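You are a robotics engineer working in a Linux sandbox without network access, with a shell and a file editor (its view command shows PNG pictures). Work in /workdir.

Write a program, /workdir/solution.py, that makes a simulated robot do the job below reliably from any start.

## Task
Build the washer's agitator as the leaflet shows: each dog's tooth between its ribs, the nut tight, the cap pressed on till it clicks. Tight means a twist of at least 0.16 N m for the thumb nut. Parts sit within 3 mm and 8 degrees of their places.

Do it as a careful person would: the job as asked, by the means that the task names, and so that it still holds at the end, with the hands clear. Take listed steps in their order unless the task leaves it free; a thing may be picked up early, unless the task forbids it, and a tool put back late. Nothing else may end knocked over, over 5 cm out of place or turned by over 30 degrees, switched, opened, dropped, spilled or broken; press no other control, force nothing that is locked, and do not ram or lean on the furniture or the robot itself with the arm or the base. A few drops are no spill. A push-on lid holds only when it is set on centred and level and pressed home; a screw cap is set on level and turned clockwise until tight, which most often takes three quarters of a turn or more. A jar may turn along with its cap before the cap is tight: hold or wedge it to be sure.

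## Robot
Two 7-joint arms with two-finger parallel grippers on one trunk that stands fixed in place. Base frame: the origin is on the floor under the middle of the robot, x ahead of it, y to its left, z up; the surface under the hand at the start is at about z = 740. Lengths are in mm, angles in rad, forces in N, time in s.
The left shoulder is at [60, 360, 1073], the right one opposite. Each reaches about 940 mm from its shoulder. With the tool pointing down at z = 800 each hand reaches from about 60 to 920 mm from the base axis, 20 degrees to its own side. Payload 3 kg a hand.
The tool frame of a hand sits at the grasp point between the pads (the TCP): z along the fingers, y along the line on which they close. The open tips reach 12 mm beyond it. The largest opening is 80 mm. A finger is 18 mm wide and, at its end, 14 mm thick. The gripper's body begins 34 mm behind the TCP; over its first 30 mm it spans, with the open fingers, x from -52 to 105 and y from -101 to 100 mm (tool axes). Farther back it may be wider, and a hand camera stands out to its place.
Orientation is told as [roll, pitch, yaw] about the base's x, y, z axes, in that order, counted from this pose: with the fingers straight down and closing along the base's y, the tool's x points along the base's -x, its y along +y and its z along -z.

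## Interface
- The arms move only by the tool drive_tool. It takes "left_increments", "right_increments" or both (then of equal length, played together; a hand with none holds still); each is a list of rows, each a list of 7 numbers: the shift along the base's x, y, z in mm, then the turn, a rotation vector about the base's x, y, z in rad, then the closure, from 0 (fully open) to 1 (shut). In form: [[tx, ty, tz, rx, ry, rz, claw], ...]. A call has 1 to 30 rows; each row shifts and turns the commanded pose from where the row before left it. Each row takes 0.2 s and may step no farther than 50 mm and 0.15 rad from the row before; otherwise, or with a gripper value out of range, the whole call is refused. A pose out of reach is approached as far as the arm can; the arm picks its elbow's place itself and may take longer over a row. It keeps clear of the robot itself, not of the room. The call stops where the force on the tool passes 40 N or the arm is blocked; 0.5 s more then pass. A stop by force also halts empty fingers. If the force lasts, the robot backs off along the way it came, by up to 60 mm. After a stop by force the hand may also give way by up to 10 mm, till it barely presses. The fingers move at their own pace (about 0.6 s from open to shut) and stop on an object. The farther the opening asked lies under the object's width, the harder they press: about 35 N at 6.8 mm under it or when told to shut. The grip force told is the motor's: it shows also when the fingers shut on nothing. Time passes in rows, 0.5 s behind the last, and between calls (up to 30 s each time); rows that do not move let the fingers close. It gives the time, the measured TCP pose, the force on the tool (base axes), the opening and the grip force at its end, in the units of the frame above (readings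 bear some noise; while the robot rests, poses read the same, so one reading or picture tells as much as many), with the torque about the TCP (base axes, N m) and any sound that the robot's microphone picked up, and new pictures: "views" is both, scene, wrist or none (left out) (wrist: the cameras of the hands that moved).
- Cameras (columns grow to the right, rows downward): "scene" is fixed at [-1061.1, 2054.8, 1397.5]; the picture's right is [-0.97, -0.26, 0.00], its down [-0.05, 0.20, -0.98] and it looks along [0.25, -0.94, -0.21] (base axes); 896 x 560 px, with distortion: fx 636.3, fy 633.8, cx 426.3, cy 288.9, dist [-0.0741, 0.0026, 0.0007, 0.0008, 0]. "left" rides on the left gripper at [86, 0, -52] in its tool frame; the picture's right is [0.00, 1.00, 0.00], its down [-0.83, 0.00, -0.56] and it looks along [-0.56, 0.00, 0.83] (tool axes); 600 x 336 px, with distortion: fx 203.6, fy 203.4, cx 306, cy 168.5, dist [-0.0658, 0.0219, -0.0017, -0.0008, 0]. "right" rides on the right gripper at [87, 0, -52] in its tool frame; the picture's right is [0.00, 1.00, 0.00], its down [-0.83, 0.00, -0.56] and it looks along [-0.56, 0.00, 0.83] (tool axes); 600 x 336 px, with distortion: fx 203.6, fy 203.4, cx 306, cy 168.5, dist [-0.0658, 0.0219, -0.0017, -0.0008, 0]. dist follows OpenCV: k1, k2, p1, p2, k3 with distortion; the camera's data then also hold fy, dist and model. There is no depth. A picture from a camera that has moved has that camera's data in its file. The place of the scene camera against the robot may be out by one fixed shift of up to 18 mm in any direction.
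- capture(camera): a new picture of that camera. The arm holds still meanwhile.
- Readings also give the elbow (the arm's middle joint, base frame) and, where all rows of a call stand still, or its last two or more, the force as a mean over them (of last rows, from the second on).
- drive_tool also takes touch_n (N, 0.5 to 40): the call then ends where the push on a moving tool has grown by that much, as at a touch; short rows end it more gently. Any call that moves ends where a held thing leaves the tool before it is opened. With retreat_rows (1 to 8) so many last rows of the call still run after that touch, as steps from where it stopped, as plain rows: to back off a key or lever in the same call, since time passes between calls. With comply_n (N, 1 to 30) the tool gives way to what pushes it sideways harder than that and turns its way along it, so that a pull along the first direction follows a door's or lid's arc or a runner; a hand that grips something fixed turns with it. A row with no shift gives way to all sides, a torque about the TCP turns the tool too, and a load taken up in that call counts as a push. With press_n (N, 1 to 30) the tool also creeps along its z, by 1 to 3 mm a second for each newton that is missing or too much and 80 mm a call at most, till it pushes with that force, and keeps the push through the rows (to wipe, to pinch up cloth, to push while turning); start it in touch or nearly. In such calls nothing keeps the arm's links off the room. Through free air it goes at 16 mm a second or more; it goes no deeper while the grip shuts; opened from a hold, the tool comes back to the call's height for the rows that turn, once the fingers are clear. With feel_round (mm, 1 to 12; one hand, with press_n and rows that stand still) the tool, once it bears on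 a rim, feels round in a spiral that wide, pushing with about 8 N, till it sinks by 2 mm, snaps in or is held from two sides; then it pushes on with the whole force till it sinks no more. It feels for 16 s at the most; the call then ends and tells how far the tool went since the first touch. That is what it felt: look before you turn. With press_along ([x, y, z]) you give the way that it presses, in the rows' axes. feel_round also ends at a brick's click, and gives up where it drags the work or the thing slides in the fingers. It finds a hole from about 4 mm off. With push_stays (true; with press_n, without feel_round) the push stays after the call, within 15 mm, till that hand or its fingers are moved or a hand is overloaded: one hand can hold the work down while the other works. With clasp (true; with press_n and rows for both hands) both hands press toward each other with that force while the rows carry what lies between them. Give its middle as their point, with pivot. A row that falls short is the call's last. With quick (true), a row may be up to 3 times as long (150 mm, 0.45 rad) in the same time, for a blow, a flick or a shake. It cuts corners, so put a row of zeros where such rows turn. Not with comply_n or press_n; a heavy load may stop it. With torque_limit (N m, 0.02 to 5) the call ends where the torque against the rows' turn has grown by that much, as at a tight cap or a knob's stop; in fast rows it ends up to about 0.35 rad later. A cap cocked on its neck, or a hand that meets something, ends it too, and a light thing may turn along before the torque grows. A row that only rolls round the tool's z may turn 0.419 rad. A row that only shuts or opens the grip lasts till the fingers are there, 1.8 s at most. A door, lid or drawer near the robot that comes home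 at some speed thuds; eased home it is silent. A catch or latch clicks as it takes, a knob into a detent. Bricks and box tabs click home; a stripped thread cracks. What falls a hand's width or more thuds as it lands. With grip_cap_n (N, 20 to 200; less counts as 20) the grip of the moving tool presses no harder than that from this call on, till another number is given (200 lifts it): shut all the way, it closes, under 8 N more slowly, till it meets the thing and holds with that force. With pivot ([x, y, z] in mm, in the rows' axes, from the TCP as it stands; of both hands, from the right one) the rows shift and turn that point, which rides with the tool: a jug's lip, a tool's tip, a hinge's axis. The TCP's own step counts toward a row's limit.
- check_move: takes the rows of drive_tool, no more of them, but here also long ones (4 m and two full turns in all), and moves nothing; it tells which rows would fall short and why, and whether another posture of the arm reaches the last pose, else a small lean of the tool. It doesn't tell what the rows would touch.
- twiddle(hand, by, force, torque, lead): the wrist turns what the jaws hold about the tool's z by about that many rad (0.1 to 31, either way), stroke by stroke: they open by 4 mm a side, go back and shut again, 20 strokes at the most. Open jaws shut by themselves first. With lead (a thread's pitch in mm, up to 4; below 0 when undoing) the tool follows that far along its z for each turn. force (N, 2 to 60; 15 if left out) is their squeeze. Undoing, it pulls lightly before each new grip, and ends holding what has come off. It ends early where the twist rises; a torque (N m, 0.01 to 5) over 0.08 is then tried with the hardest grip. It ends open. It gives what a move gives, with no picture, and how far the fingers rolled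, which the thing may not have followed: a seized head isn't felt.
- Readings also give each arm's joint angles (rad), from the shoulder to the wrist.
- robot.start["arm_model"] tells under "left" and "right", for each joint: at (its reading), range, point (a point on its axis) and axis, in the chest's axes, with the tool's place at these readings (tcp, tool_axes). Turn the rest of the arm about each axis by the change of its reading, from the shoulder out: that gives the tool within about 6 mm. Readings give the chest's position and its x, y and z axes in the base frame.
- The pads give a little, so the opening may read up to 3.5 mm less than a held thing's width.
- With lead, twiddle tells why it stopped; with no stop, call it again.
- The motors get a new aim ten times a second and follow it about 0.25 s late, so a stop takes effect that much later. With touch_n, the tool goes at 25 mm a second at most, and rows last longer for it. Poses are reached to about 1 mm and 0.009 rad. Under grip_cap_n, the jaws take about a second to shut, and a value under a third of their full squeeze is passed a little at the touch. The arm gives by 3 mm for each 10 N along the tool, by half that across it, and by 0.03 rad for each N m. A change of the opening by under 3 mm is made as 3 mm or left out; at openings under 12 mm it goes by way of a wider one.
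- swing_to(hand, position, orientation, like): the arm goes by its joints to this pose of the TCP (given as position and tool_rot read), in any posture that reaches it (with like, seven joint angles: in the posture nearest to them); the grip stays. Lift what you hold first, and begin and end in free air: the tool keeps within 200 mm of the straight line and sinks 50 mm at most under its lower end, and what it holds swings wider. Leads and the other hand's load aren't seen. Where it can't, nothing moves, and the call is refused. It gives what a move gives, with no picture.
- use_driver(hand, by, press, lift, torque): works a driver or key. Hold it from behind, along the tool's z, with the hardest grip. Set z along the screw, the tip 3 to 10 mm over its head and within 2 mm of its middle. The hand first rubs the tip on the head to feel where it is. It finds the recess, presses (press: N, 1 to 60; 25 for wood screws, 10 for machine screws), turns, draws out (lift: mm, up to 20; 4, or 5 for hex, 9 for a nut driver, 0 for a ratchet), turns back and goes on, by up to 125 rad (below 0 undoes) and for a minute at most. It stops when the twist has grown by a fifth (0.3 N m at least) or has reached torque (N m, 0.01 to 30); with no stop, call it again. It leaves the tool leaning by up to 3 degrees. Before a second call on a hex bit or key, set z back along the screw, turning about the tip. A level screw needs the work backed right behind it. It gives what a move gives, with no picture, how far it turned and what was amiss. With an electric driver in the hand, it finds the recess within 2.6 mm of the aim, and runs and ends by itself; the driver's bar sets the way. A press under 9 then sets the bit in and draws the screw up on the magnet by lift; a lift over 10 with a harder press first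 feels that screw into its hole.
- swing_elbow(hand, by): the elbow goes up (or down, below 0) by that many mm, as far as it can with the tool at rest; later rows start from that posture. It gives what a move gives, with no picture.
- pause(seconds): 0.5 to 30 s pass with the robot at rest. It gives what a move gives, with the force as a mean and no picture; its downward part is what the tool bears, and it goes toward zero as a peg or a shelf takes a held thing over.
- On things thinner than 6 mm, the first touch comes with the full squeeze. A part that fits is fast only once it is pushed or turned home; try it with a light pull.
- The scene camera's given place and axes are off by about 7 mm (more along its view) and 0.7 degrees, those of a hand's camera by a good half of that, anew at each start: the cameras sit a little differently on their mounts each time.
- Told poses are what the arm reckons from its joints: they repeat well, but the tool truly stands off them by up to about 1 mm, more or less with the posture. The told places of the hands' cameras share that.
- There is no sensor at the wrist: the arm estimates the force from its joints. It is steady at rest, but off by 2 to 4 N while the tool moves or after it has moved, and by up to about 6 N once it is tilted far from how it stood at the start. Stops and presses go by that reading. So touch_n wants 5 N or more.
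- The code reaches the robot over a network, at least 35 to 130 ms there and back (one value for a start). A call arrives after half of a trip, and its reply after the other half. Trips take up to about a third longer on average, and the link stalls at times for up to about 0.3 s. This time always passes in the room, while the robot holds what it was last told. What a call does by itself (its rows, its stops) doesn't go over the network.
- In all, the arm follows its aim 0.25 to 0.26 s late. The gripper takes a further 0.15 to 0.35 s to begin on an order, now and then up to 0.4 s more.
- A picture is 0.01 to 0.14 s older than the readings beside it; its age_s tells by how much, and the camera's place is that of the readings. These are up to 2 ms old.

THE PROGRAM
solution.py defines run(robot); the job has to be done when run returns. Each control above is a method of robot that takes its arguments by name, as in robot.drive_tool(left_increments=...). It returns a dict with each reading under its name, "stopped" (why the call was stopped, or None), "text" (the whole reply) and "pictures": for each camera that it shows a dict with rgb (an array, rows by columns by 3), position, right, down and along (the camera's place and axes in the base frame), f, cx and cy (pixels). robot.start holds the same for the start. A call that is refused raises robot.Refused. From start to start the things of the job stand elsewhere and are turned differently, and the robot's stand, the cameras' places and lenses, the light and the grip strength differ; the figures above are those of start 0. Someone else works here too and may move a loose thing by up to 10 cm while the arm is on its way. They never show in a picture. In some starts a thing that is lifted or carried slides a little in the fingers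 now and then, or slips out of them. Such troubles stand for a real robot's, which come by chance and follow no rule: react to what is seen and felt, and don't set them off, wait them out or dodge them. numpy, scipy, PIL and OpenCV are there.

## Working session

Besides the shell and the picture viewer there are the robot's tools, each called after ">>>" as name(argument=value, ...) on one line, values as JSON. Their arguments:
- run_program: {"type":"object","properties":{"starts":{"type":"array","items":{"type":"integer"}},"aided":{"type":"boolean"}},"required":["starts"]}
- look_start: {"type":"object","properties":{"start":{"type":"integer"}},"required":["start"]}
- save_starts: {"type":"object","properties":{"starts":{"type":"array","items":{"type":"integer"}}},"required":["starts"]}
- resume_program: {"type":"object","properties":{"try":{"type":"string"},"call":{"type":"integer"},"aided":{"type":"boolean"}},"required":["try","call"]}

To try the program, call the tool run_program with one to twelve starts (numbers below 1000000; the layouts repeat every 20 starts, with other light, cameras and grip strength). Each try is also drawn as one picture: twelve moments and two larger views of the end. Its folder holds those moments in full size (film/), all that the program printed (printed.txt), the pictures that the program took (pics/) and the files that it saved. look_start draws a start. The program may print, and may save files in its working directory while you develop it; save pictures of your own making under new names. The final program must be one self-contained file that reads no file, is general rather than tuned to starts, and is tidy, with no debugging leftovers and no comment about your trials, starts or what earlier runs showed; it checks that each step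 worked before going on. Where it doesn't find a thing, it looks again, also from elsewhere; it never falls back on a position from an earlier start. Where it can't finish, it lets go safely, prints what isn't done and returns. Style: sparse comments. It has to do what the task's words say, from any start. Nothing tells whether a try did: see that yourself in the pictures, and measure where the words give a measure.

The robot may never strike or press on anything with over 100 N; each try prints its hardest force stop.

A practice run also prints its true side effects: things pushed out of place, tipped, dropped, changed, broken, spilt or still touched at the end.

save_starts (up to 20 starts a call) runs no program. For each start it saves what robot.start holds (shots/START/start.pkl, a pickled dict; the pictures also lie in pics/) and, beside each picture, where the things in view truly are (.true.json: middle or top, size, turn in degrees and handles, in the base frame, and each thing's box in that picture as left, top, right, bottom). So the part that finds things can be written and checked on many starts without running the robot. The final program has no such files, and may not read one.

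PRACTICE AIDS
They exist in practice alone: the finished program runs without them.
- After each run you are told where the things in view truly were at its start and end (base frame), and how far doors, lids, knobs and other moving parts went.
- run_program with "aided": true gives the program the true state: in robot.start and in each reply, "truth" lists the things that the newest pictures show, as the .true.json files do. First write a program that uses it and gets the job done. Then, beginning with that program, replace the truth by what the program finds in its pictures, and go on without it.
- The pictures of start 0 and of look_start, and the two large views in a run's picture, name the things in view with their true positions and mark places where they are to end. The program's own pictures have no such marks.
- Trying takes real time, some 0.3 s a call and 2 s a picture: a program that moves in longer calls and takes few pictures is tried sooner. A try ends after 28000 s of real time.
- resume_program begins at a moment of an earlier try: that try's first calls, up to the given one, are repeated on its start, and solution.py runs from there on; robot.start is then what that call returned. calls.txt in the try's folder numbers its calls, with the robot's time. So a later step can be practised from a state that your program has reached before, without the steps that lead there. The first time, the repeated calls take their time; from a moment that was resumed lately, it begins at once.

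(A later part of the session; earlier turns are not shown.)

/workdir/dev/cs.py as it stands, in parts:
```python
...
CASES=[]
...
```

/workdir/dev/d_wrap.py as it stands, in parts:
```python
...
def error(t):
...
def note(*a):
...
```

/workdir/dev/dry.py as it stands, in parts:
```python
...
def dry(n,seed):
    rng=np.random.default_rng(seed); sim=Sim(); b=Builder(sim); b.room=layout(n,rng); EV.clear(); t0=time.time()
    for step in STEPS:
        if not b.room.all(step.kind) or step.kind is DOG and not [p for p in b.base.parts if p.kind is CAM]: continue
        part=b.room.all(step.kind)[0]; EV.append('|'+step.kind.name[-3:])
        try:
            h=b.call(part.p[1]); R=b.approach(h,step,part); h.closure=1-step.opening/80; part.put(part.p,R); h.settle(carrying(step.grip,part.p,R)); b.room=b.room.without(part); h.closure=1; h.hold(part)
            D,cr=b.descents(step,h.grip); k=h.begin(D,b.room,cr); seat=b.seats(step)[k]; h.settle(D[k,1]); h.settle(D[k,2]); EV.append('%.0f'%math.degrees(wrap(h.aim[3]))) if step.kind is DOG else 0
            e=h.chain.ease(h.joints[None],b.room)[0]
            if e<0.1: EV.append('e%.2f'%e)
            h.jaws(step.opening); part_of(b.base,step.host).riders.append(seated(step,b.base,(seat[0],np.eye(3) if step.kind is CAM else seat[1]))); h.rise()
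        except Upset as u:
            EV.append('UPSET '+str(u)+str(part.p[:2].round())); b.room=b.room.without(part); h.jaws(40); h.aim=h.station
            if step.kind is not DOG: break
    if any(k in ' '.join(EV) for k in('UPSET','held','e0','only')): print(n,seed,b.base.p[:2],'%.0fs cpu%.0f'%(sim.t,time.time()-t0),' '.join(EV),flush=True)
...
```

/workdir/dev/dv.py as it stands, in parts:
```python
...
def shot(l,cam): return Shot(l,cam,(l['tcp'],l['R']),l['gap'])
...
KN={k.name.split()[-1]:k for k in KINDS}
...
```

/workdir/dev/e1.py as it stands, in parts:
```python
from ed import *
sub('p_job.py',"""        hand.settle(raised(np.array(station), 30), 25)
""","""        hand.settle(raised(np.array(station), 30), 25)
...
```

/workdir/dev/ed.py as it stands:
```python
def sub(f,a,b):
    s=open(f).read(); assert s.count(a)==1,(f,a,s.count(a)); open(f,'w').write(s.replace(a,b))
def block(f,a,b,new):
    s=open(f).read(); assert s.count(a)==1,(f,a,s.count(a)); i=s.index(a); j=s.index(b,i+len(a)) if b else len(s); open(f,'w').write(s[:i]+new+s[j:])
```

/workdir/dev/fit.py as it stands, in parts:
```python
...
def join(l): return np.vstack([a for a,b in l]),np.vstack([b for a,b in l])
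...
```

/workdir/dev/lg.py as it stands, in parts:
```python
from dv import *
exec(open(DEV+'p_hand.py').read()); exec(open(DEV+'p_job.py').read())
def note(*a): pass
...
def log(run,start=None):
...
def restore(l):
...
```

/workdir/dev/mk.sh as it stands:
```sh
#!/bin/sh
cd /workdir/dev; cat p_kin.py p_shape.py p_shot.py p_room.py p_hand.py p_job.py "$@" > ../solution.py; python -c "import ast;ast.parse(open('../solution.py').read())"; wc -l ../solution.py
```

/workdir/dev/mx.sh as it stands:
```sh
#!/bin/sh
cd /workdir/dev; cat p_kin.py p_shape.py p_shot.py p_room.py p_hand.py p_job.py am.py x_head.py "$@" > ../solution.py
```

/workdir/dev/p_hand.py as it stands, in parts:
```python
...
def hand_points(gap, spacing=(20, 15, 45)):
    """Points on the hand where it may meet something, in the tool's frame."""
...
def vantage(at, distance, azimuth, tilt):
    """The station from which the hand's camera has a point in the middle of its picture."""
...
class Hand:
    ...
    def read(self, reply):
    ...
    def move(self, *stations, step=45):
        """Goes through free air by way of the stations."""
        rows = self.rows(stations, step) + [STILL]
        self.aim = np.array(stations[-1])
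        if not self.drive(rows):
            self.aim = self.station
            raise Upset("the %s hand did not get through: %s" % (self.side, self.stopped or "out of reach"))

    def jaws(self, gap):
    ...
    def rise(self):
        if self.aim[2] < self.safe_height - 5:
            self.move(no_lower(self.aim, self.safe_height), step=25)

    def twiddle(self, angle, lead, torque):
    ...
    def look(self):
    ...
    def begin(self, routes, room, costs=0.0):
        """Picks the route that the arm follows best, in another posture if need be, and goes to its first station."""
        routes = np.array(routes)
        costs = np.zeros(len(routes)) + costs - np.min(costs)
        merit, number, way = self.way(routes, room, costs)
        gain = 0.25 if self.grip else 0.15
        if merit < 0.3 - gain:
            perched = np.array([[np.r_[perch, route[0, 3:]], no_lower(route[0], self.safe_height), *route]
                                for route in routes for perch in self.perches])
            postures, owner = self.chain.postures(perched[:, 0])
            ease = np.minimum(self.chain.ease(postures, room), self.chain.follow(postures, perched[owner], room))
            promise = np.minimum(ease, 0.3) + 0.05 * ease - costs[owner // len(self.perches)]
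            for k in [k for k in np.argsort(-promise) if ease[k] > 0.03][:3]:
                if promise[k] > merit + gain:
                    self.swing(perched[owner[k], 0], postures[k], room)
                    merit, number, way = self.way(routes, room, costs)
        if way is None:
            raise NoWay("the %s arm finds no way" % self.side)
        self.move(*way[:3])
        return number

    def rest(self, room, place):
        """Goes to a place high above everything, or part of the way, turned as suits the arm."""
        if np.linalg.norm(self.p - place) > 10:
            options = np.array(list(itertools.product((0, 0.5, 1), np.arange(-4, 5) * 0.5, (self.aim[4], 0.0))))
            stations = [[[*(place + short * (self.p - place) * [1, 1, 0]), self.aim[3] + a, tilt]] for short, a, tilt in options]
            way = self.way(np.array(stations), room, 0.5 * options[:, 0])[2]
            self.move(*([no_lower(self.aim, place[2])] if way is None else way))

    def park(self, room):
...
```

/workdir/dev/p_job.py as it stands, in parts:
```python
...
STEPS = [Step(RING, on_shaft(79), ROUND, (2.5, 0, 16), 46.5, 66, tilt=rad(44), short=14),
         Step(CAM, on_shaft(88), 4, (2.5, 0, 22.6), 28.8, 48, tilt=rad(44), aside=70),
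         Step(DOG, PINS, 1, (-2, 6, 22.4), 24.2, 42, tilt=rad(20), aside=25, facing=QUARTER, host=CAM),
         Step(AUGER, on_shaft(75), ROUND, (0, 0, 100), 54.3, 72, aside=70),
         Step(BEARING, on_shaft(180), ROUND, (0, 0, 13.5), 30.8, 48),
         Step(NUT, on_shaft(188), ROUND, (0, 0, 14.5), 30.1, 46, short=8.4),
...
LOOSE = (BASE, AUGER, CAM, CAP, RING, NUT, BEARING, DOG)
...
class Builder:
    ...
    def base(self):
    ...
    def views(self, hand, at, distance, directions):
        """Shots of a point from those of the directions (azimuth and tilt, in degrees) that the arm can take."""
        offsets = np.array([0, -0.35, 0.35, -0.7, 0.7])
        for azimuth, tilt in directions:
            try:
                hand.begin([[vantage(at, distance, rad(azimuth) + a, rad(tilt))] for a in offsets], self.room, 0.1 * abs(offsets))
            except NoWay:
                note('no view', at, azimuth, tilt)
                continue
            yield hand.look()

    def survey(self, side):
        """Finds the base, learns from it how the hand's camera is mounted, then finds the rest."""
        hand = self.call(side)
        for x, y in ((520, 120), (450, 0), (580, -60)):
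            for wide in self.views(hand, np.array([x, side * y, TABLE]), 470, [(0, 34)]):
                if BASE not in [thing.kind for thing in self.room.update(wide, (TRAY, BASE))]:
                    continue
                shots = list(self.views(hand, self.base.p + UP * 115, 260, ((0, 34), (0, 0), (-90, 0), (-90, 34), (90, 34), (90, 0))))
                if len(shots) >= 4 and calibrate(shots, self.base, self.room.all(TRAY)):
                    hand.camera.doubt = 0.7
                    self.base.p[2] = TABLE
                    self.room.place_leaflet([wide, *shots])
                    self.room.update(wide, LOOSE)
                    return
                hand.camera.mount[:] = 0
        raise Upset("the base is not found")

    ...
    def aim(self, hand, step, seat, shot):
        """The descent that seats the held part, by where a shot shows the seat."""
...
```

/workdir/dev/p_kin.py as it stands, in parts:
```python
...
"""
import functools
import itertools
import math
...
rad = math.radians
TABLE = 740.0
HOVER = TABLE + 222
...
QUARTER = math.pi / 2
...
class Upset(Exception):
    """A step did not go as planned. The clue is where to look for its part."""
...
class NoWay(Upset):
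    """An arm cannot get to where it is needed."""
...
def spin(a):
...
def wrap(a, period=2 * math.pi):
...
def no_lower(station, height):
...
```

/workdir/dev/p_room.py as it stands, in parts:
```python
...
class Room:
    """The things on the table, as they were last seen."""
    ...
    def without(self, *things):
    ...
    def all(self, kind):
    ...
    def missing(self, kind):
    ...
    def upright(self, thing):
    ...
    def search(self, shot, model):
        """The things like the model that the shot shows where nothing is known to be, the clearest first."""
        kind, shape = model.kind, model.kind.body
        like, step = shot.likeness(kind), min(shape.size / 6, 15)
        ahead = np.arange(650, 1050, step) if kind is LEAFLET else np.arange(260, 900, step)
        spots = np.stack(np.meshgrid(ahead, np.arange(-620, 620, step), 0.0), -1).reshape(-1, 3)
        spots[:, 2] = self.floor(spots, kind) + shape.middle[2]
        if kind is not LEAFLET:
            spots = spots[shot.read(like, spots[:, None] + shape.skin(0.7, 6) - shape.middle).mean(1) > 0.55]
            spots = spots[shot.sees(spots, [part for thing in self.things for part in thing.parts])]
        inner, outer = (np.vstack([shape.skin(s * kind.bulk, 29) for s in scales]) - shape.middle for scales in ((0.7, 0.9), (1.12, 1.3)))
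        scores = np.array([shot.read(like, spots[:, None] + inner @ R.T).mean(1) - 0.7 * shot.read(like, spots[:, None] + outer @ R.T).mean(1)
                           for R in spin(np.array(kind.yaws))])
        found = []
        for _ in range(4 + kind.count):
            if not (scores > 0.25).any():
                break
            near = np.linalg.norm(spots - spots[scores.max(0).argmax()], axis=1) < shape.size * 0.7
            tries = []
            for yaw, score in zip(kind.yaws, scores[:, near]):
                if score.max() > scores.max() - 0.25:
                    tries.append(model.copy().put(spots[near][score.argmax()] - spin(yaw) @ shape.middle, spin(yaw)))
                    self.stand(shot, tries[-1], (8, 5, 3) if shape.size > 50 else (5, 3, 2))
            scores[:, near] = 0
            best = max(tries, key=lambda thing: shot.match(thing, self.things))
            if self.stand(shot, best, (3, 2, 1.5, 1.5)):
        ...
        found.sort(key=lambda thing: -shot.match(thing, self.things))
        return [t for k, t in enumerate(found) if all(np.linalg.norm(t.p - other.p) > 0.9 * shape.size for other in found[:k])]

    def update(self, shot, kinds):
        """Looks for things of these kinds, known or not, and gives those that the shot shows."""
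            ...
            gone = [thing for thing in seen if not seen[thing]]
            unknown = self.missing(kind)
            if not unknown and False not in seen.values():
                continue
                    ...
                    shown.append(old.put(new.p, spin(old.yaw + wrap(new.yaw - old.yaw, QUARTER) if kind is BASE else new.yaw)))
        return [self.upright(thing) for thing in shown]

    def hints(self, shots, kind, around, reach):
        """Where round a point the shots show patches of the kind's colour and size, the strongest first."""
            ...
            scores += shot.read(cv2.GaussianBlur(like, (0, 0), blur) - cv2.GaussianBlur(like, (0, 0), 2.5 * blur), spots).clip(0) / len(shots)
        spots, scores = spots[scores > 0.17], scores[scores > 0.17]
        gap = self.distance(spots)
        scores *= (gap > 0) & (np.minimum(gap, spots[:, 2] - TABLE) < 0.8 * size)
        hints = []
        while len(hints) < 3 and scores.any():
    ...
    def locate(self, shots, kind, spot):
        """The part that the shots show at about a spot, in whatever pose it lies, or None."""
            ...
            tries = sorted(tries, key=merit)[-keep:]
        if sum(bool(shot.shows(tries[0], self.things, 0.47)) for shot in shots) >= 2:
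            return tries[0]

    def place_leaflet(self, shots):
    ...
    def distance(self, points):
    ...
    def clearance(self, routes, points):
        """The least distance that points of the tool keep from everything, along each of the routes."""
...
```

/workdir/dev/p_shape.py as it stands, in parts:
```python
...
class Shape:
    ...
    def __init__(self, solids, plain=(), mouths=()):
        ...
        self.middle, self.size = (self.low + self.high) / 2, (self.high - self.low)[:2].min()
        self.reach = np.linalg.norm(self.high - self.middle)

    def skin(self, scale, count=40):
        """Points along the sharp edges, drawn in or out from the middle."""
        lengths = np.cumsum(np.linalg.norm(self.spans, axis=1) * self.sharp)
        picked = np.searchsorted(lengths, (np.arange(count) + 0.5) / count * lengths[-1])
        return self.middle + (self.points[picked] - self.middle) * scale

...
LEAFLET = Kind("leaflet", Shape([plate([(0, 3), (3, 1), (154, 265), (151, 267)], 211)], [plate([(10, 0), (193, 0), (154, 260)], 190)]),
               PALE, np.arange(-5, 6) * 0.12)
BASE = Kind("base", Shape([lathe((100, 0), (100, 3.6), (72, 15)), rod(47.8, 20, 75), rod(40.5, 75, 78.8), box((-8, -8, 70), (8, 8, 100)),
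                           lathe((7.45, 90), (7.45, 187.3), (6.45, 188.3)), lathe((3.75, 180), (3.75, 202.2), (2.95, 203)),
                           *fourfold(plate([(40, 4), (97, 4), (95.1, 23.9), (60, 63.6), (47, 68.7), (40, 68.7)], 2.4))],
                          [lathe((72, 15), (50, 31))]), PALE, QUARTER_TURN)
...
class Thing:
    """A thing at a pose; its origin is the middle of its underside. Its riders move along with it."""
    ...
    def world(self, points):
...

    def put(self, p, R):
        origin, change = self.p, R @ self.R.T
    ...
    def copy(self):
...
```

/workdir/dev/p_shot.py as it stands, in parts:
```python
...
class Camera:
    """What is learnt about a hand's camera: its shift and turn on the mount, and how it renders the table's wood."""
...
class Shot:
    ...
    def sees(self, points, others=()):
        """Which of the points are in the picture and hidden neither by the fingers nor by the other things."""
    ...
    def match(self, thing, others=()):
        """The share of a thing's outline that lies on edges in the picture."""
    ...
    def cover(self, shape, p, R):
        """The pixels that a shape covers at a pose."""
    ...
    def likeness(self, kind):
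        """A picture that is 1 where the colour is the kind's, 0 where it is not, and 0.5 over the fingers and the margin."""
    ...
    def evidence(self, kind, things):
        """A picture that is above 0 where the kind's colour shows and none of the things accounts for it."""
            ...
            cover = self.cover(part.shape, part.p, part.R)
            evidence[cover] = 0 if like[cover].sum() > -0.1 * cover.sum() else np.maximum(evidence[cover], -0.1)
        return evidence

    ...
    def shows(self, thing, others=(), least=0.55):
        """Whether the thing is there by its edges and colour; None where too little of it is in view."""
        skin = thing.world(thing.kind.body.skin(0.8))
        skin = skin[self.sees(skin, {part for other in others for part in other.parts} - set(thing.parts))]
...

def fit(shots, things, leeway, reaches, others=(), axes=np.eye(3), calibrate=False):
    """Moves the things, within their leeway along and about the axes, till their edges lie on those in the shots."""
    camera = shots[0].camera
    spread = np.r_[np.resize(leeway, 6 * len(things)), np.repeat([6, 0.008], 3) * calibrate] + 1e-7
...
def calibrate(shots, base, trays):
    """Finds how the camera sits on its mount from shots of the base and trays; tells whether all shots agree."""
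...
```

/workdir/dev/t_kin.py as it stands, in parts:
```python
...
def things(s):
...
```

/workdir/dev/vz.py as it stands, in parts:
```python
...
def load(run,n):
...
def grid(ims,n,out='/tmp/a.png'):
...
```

View /tmp/a.png

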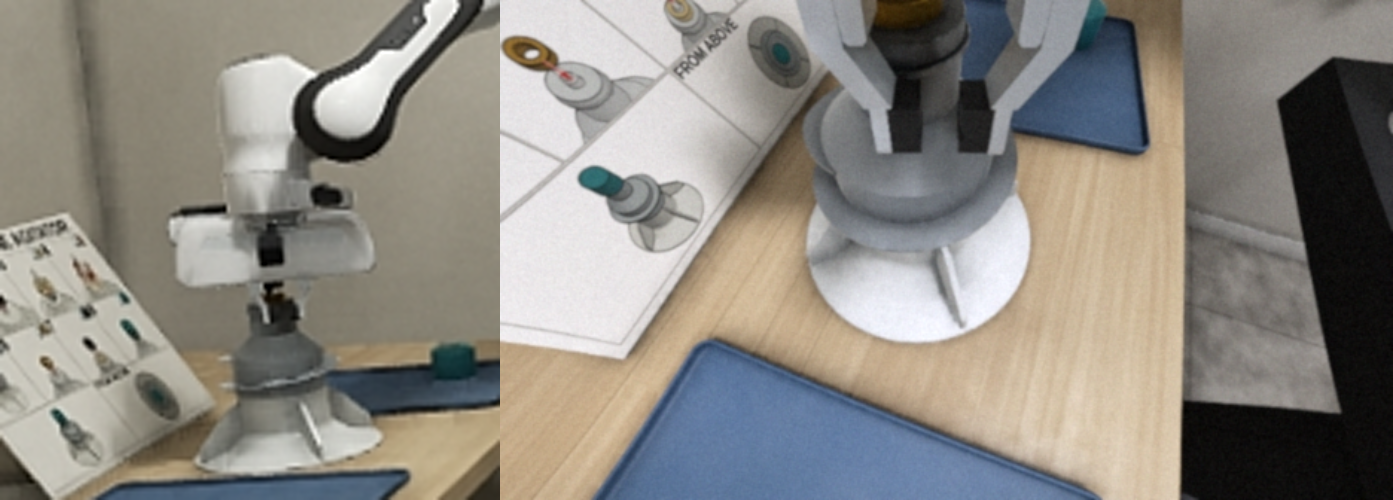

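```bash
cd /workdir/dev; mkdir -p old3; cp p_*.py old3/; cat > e2.py <<'E'
from ed import *
# shapes
sub('p_shape.py','''        self.reach = np.linalg.norm(self.high - self.middle)
''','''        self.reach = np.linalg.norm(self.high - self.middle)
        self.order = np.lexsort([np.arctan2(*(self.points - self.middle).T[:2]), self.points[:, 2].round()])
''')
sub('p_shape.py','''        lengths = np.cumsum(np.linalg.norm(self.spans, axis=1) * self.sharp)
        picked = np.searchsorted(lengths, (np.arange(count) + 0.5) / count * lengths[-1])
''','''        lengths = np.cumsum((np.linalg.norm(self.spans, axis=1) * self.sharp)[self.order])
        picked = self.order[np.searchsorted(lengths, (np.arange(count) + 0.5) / count * lengths[-1])]
''')
sub('p_shape.py','''    def put(self, p, R):''','''    def apart(self, other):
        return np.linalg.norm(self.world(self.shape.middle) - other.world(other.shape.middle))

    def put(self, p, R):''')
# shot
sub('p_shot.py','''            evidence[cover] = 0 if like[cover].sum() > -0.1 * cover.sum() else np.maximum(evidence[cover], -0.1)
''','''            alike = part.kind is LEAFLET or like[cover].sum() > -0.1 * cover.sum()
            evidence[cover] = 0 if alike else np.maximum(evidence[cover], -0.1)
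''')
block('p_shot.py','''        skin = thing.world(thing.kind.body.skin(0.8))''','''

def fit(''','''        rims, inside = (thing.world(thing.kind.body.skin(scale)) for scale in (1, 0.8))
        inside = inside[self.sees(rims, {part for other in others for part in other.parts} - set(thing.parts))]
        if len(inside) < 12:
            return None
        return bool(self.match(thing, others) > least and self.read(self.likeness(thing.kind), inside).mean() > 0.4)
''')
# room
sub('p_room.py','''if all(np.linalg.norm(t.p - other.p) > 0.9 * shape.size for other in found[:k])]''','''if all(t.apart(other) > 0.9 * shape.size for other in self.all(kind) + found[:k])]''')
block('p_room.py','''            unknown = self.missing(kind)
''','''        return [self.upright(thing) for thing in shown]''','''            if not self.missing(kind) and False not in seen.values():
                continue
            model = gone[0] if gone else Thing(kind, np.zeros(3), np.eye(3))
            for new in self.without(*gone).search(shot, model)[:self.missing(kind) + len(gone)]:
                same = [old for old in gone if old.apart(new) < kind.body.size]
                if self.missing(kind) and not same:
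                    self.things.append(new)
                    shown.append(new)
                else:
                    old = min(same or gone, key=lambda thing: thing.apart(new) + 200 * (seen[thing] is None))
                    gone.remove(old)
                    shown.append(old.put(new.p, spin(old.yaw + wrap(new.yaw - old.yaw, QUARTER) if kind is BASE else new.yaw)))
''')
sub('p_room.py','''        spots, scores = spots[scores > 0.17], scores[scores > 0.17]
        gap = self.distance(spots)
        scores *= (gap > 0) & (np.minimum(gap, spots[:, 2] - TABLE) < 0.8 * size)
''','''        likely = (scores > 0.17) & (abs(spots[:, :2] - [550, 0]) < [230, 570]).all(1)
        spots, scores = spots[likely], scores[likely]
        gap = self.distance(spots)
        scores *= (gap > -0.4 * size) & (np.minimum(gap, spots[:, 2] - TABLE) < 0.8 * size)
''')
# hand
sub('p_hand.py','''            raise Upset("the %s hand did not get through: %s" % (self.side, self.stopped or "out of reach"))
''','''            raise (Upset if self.stopped else NoWay)("the %s hand did not get through: %s" % (self.side, self.stopped or "out of reach"))
''')
sub('p_hand.py','''            self.move(no_lower(self.aim, self.safe_height), step=25)
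''','''            with contextlib.suppress(NoWay):
                self.move(no_lower(self.aim, self.safe_height), step=25)
''')
sub('p_hand.py','''            self.move(*([no_lower(self.aim, place[2])] if way is None else way))
''','''            if way is None:
                self.rise()
                way = [np.r_[place + 0.7 * (self.p - place) * [1, 1, 0], self.aim[3:]]]
            self.move(*way)
''')
sub('p_kin.py','import functools\n','import contextlib\nimport functools\n')
# job
block('p_job.py','''        offsets = np.array([0, -0.35''','''    def survey(''','''        options = np.array(list(itertools.product((0, -0.35, 0.35, -0.7, 0.7), (0, 60))))
        for azimuth, tilt in directions:
            stations = [vantage(at, distance + farther, rad(azimuth) + aside, rad(tilt)) for aside, farther in options]
            routes = np.array([[station, no_lower(station, HOVER + 22)] for station in stations])
            clear = self.room.clearance(routes, hand_points(80)) > 25
            try:
                hand.begin(routes[clear], self.room, abs(options[clear]) @ [0.1, 0.002])
            except NoWay:
                note('no view', at, azimuth, tilt)
                continue
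            yield hand.look()

''')
sub('p_hand.py','''        routes = np.array(routes)
        costs = np.zeros''','''        if not len(routes):
            raise NoWay("there is no room for the %s hand" % self.side)
        routes = np.array(routes)
        costs = np.zeros''')
sub('p_job.py','tilt=rad(20), aside=25, facing','tilt=rad(20), facing')
E
python e2.py; cat t14.py t17.py t18.py; cat st.py st2.py
```

```text
from cs import *
import time
ims=[]
sel=[int(a) for a in sys.argv[1:]] or [i for i in range(len(CASES)) if i not in (21,23)]
for i in sel:
    c=CASES[i]; t0=time.time()
    far=[restore(l)[0] for l in c['far']]; near=[restore(l)[0] for l in c['near']]; room=restore(c['near'][0])[1]
    H=room.hints(far,c['kind'],np.r_[c['at'][:2],TABLE],250); t1=time.time()
    h=room.hints(near,c['kind'],c['c']+[5,-7,6],35); t2=time.time()
    if not h: print(i,'no near hint',[(a-c['c']).round() for a in H]); continue
    p,m=room.locate(near,c['kind'],h[0])
    print(i,c['kind'].name,[(a-c['c']).round() for a in H],(h[0]-c['c']).round(),'->',(p.world(p.shape.middle)-c['c']).round(1),'tilt %d vs %d'%(math.degrees(math.acos(p.R[2,2])),c['t']['tilt']),'m %.2f'%m,np.round([s.match(p,room.things) for s in near],2),'%.1f %.1f %.1f'%(t1-t0,t2-t1,time.time()-t2),flush=True)
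    ims+=[crop(c['near'][k],c['c'],half(c)*(0.7 if c['kind'] is DOG else 1),things=[p]) for k in (0,1)]
grid(ims,8) if len(sel)<13 else 0
from cs import *
rng=np.random.default_rng(int(sys.argv[1]))
for i in map(int,sys.argv[2:]):
    c=CASES[i]; near=[restore(l)[0] for l in c['near']]; room=restore(c['near'][0])[1]; k=c['kind']
    h=room.hints(near,k,c['c']+[5,-7,6],35)[0]
    for j in range(2):
        s=near if j==0 else [near[a] for a in rng.permutation(4)[:3]]
        if j: h=room.hints(s,k,c['c']+rng.normal(0,8,3),35)[0]
        p,m=room.locate(s,k,h)
        print(i,k.name,(h-c['c']).round(),'->',(p.world(p.shape.middle)-c['c']).round(1),'tilt %d vs %d'%(math.degrees(math.acos(p.R[2,2])),c['t']['tilt']),'m %.2f'%m,np.round([a.match(p,room.things) for a in s],2),[a.shows(p,room.things) for a in s],flush=True)
from cs import *
for i in map(int,sys.argv[1:]):
    c=CASES[i]; near=[restore(l)[0] for l in c['near']]; room=restore(c['near'][0])[1]
    for k in (RING,NUT,AUGER,CAM,BEARING):
        if k is c['kind']: continue
        room.sc=[]
        for h,sc in list(zip(room.hints(near,k,c['c'],110),room.sc))[:1]:
            if sc<0.15: continue
            p,m=room.locate(near,k,h)
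            col=[s.read(s.likeness(k),p.world(k.body.skin(0.8))).mean() for s in near]
            print(i,k.name[-4:],sc,h.round(),'m %.2f'%m,np.round([a.match(p,room.things) for a in near],2),np.round(col,1),''.join(str(a.shows(p,room.things))[0] for a in near),flush=True)
import sys,glob,re,numpy as np,collections
D=collections.defaultdict(list)
for f in sorted(glob.glob('/workdir/runs/%s_*/notes.txt'%sys.argv[1])):
    L=open(f).read().split('\n')
    for i,l in enumerate(L):
        if ' check ' in l:
            k=l.split()[3]; v=re.findall(r'\[([^\]]*)\]',l); tail=l.split(']')[-1].split()
            D[k,' after ' in L[i+1]].append([*map(float,v[-1].split()),*map(float,tail[:3]),tail[3]=='True',tail[3]=='None'])
np.set_printoptions(precision=2,suppress=True,linewidth=200)
for k in sorted(D): a=np.array(D[k])[:,2:]; print(k,len(a),'z,yaw,tilt,match,shown,none mean',a.mean(0),'min',a.min(0)[:4],'max',a.max(0)[:4])
import sys,glob,re,numpy as np,collections
D=collections.defaultdict(list)
def errs(l):
    az=np.radians(float(re.search(r'az(-?\d+)',l)[1])); R=np.array([[np.cos(az),np.sin(az),0,0],[-np.sin(az),np.cos(az),0,0],[0,0,1,0],[0,0,0,1]])
    return [R@np.array(e.split(),float) for e in re.findall(r'err\[([^\]]*)\]',l)]
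for f in sorted(glob.glob('/workdir/runs/%s_*/notes.txt'%sys.argv[1])):
    L=open(f).read().split('\n')
    for i,l in enumerate(L):
        w=l.split()
        if len(w)>3 and w[2] in('pregrasp','gripped') and 'err' in l: D[re.search(r'g[\d.]+ (\w+)',l)[1],w[2]].append(errs(l)[0])
        if ' inhand ' in l and ' aim ' in L[i+1] and 'err' in l and 'err' in L[i+1]:
            k=re.search(r'g[\d.]+ (\w+)',l)[1]; e=errs(l)[l.endswith('True')]; D[k,'inhand'].append(e)
            h=errs(L[i+2] if k=='dog' and ' aim ' in L[i+2] else L[i+1])[0]; D[k,'rel'].append(e-h)
np.set_printoptions(precision=1,suppress=True,linewidth=200)
for k in sorted(D): a=np.array(D[k]); print(k,len(a),'mean',a.mean(0),'sd',a.std(0),'max',abs(a).max(0))
```

```bash
cd /workdir/dev; export OMP_NUM_THREADS=1 OPENBLAS_NUM_THREADS=1; cat > t25.py <<'E'
from lg import *
# survey replay
tot=bad=0
for f in sorted(glob.glob('/workdir/runs/02[2567]_start*/log.pkl')):
    L=pickle.load(open(f,'rb')); room=Room(); truth={}
    for side in('left','right'):
        S=[l for l in L if l['side']==side][:8]; done=next((l for l in L if l['side']==side and l['mount'].any()),None)
        n=[i for i,l in enumerate(S) if not l['mount'].any()]; S=[S[i] for i in n]
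        cam=Camera(); shots=[shot(l,cam) for l in S]
        room.update(shots[0],(TRAY,BASE)); base=room.all(BASE)[0]
        ok=calibrate(shots[1:],base,room.all(TRAY)); cam.doubt=.7; base.p[2]=TABLE; room.place_leaflet(shots); room.update(shots[0],LOOSE)
        for t in S[0]['truth']: truth[t['name'],tuple(t['centre'])]=t
    T=[t for t in truth.values() if t['name'].split()[-1] in KN]
    E=[(t.kind.name,error(t,T)) for t in room.things]
    wrong=[(n,e.round()) for n,e in E if np.linalg.norm(e[:2])>(12 if n in('tray','leaflet') else 4) or abs(e[3])>15]
    miss=[(k.name,room.missing(k)) for k in KINDS if room.missing(k)]
    print(f.split('/')[-2],ok,wrong,miss,flush=True)
E
cat > t26.py <<'E'
from cs import *
for i,c in enumerate(CASES):
    far=[restore(l)[0] for l in c['far']]; near=[restore(l)[0] for l in c['near']]; room=restore(c['near'][0])[1]; k=c['kind']
    H=room.hints(far,k,np.r_[c['at'][:2],TABLE],250)
    h=room.hints(near,k,c['c']+[5,-7,6],35)
    if not h: print(i,k.name,'no near hint',c['c']); continue
    p=room.locate(near,k,h[0])
    print(i,k.name[-5:],[int(np.linalg.norm(a-c['c'])) for a in H],p and ((p.world(p.shape.middle)-c['c']).round(),'tilt %d/%d'%(math.degrees(math.acos(p.R[2,2])),c['t']['tilt']),''.join(str(s.shows(p,room.things,.47))[0] for s in near)),flush=True)
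E
(timeout 560 python t25.py > /tmp/o25 2>&1 &) ; timeout 560 python t26.py; sleep 5; cat /tmp/o25
```

```text
0 dog [7] (array([0., 1., 2.]), 'tilt 81/90', 'TTTT')
1 dog [4, 92, 28] (array([1., 1., 1.]), 'tilt 58/57', 'TTNT')
2 dog [65, 5, 46] (array([-0.,  0.,  2.]), 'tilt 1/0', 'TTTT')
3 auger [38, 500, 362] (array([1., 1., 1.]), 'tilt 112/113', 'TTTF')
4 aring [4] (array([0., 0., 0.]), 'tilt 15/15', 'TTTT')
5 b nut [3, 221, 145] (array([ 1., -0.,  0.]), 'tilt 2/0', 'TTTT')
6 cap [4] (array([1., 0., 1.]), 'tilt 179/180', 'TTTT')
7 dog [4] (array([-0., -0.,  0.]), 'tilt 0/0', 'TTTT')
8 dog [3] (array([ 0., -0.,  1.]), 'tilt 90/90', 'TTTT')
9 dog [5, 156, 32] (array([0., 1., 1.]), 'tilt 89/90', 'TTNT')
10 dog [57, 3, 72] (array([0., 0., 1.]), 'tilt 87/90', 'TTTT')
11 auger [] (array([-0.,  0.,  0.]), 'tilt 114/115', 'TTFT')
12 aring [5] (array([-0.,  1.,  0.]), 'tilt 10/11', 'TTTT')
13 b nut [4, 107, 119] (array([-0.,  0., -0.]), 'tilt 1/0', 'TTTT')
14 cap [5] (array([0., 1., 1.]), 'tilt 88/90', 'TTTT')
15 dog [1] (array([-1.,  0.,  1.]), 'tilt 91/90', 'TTTT')
16 dog [3, 95] (array([-1.,  0.,  1.]), 'tilt 0/0', 'TTTT')
17 dog [3, 161] (array([-0.,  0.,  1.]), 'tilt 91/90', 'TTTT')
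18 dog [172, 9, 160] (array([-0., -0.,  1.]), 'tilt 80/97', 'TTNT')
19 auger [34, 376, 92] (array([ 0., -0.,  0.]), 'tilt 6/7', 'TTTT')
20 cap [16, 76, 216] (array([ 0., -1.,  0.]), 'tilt 179/179', 'TTTT')
21 thrust ring no near hint [ 496. -230.  748.]
22 cam [16, 67] (array([-1.,  0.,  1.]), 'tilt 9/10', 'TTTT')
23 thrust ring no near hint [ 504. -144.  748.]
24 cam [5] (array([-1., -1.,  2.]), 'tilt 9/9', 'TTTT')
022_start1 True [('tray', array([   4., -637.,   -0.,   -9.]))] []
022_start2 True [('tray', array([-17., 666.,   1.,  -9.]))] []
022_start3 True [('dog', array([ 1.,  5.,  0., -5.])), ('dog', array([ 1.,  4.,  0., -4.])), ('dog', array([ 1.,  4.,  0., -4.]))] []
022_start4 True [] []
022_start5 True [] []
022_start6 True [] []
```

```bash
cd /workdir/dev; export OMP_NUM_THREADS=1 OPENBLAS_NUM_THREADS=1; cat > t27.py <<'E'
from cs import *
for i in (11,3,21,23):
    c=CASES[i]; print(i,c['run'],c['c'],c['at'],len(c['far']))
ims=[]
c=CASES[11]; room=restore(c['near'][0])[1]
for l in c['far']:
    sh=restore(l)[0]; ims.append(cv2.rotate(l['rgb'][...,::-1].copy(),cv2.ROTATE_180))
for l in c['far']:
    sh=restore(l)[0]; e=sh.evidence(AUGER,room.things); ims.append(cv2.rotate(np.repeat(((e+.5)*255).astype(np.uint8)[...,None],3,2),cv2.ROTATE_180))
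grid([cv2.resize(i,None,fx=.7,fy=.7) for i in ims],len(c['far']))
E
python t27.py; sleep 100; cat /tmp/o25
```

```text
11 026_start12 [ 492. -448.  788.] [ 466.377  -92.961 1061.9      3.142    0.   ] 3
3 026_start11 [ 677. -180.  787.] [ 584.357   85.173 1062.001    1.571   -0.   ] 3
21 026_start17 [ 496. -230.  748.] [553.453   4.516 984.      1.047   0.768] 3
23 026_start6 [ 504. -144.  748.] [604.54   89.683 984.      2.618   0.768] 3
022_start1 True [('tray', array([   4., -637.,   -0.,   -9.]))] []
022_start2 True [('tray', array([-17., 666.,   1.,  -9.]))] []
022_start3 True [('dog', array([ 1.,  5.,  0., -5.])), ('dog', array([ 1.,  4.,  0., -4.])), ('dog', array([ 1.,  4.,  0., -4.]))] []
022_start4 True [] []
022_start5 True [] []
022_start6 True [] []
022_start7 True [('dog', array([-2.,  4.,  0., -3.])), ('dog', array([-1.,  4.,  0., -2.]))] []
022_start8 True [] [('dog', 1)]
025_start1 True [('tray', array([   4., -638.,   -0.,   -9.]))] []
025_start2 True [('tray', array([-18., 666.,   1.,  -9.])), ('dog', array([-0.,  4.,  0., -7.])), ('dog', array([-1.,  6.,  0., -8.])), ('dog', array([-1.,  5.,  0., -8.]))] []
025_start3 True [] []
```

View /tmp/a.png

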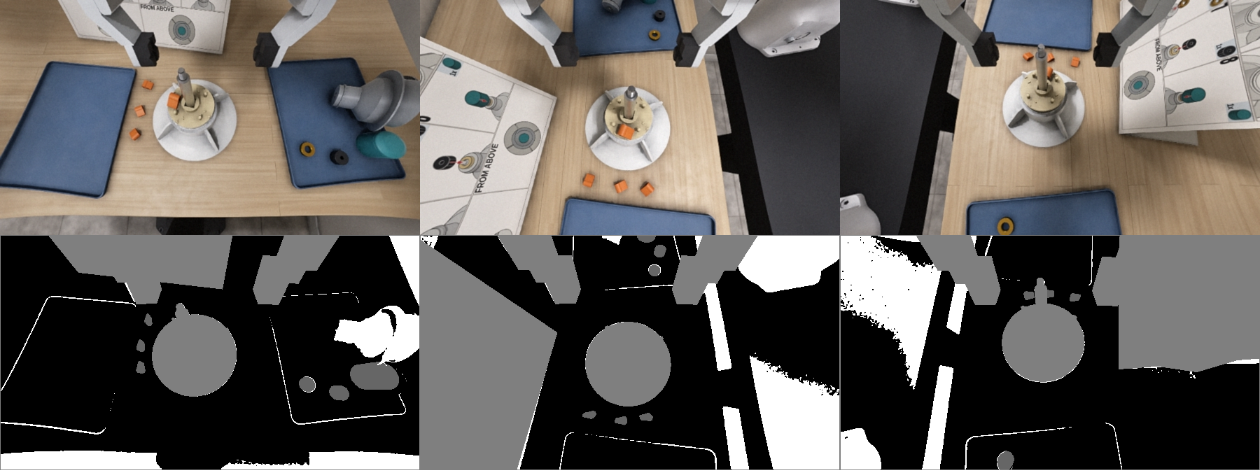

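```bash
cd /workdir/dev; export OMP_NUM_THREADS=1 OPENBLAS_NUM_THREADS=1; cat > e3.py <<'E'
from ed import *
sub('p_room.py','''        if sum(bool(shot.shows(tries[0], self.things, 0.47)) for shot in shots) >= 2:
            return tries[0]
''','''        shown = [shot.shows(tries[0], self.things, 0.47) for shot in shots]
        return tries[0] if shown.count(True) >= 2 + shown.count(False) else None
''')
sub('dry.py','    for step in STEPS:\n','    for step in STEPS[:2]+[STEPS[2]]*4+STEPS[3:]:\n')
E
python e3.py; cat /tmp/o25 | tail -n +12 | cut -c1-200; python - <<'E'
from lg import *
L=log(25,1); print([(t['name'],t['centre']) for t in L[0]['truth'] if 'tray' in t['name']], [(t.kind.name,t.p.round()) for t in restore(L[20])[1].all(TRAY)])
E
```

```text
[('blue ratchet tray', [512.0, 250.0, 746.0])] [('tray', array([511., 251., 741.])), ('tray', array([ 516., -388.,  740.]))]
```

```bash
cd /workdir/dev; export OMP_NUM_THREADS=1 OPENBLAS_NUM_THREADS=1; (timeout 570 python dry.py 0 1 > /tmp/d0 2>&1 &); timeout 570 python dry.py 1 1 > /tmp/d1 2>&1; sleep 8; cat /tmp/d0 /tmp/d1 | cut -c1-300; pgrep -f dry.py
```

```text
14 114 [469. -60.] 154s cpu26 |ing |cam |dog 67 |dog 157 |dog sw SWING-held -23 |dog -113 |ger |ing |nut |cap
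16 116 [388.  42.] 141s cpu26 |ing |cam |dog -66 |dog -156 |dog 24 |dog sw 114 e0.08 |ger |ing |nut |cap
7 107 [435.   4.] 136s cpu29 |ing |cam |dog sw 35 |dog UPSET the left arm finds no way[347. 285.] |dog sw -55 |dog -145 |ger |ing |nut |cap
```

```bash
cd /workdir/dev; ./mk.sh d_wrap.py
```

```text
1464 ../solution.py
```

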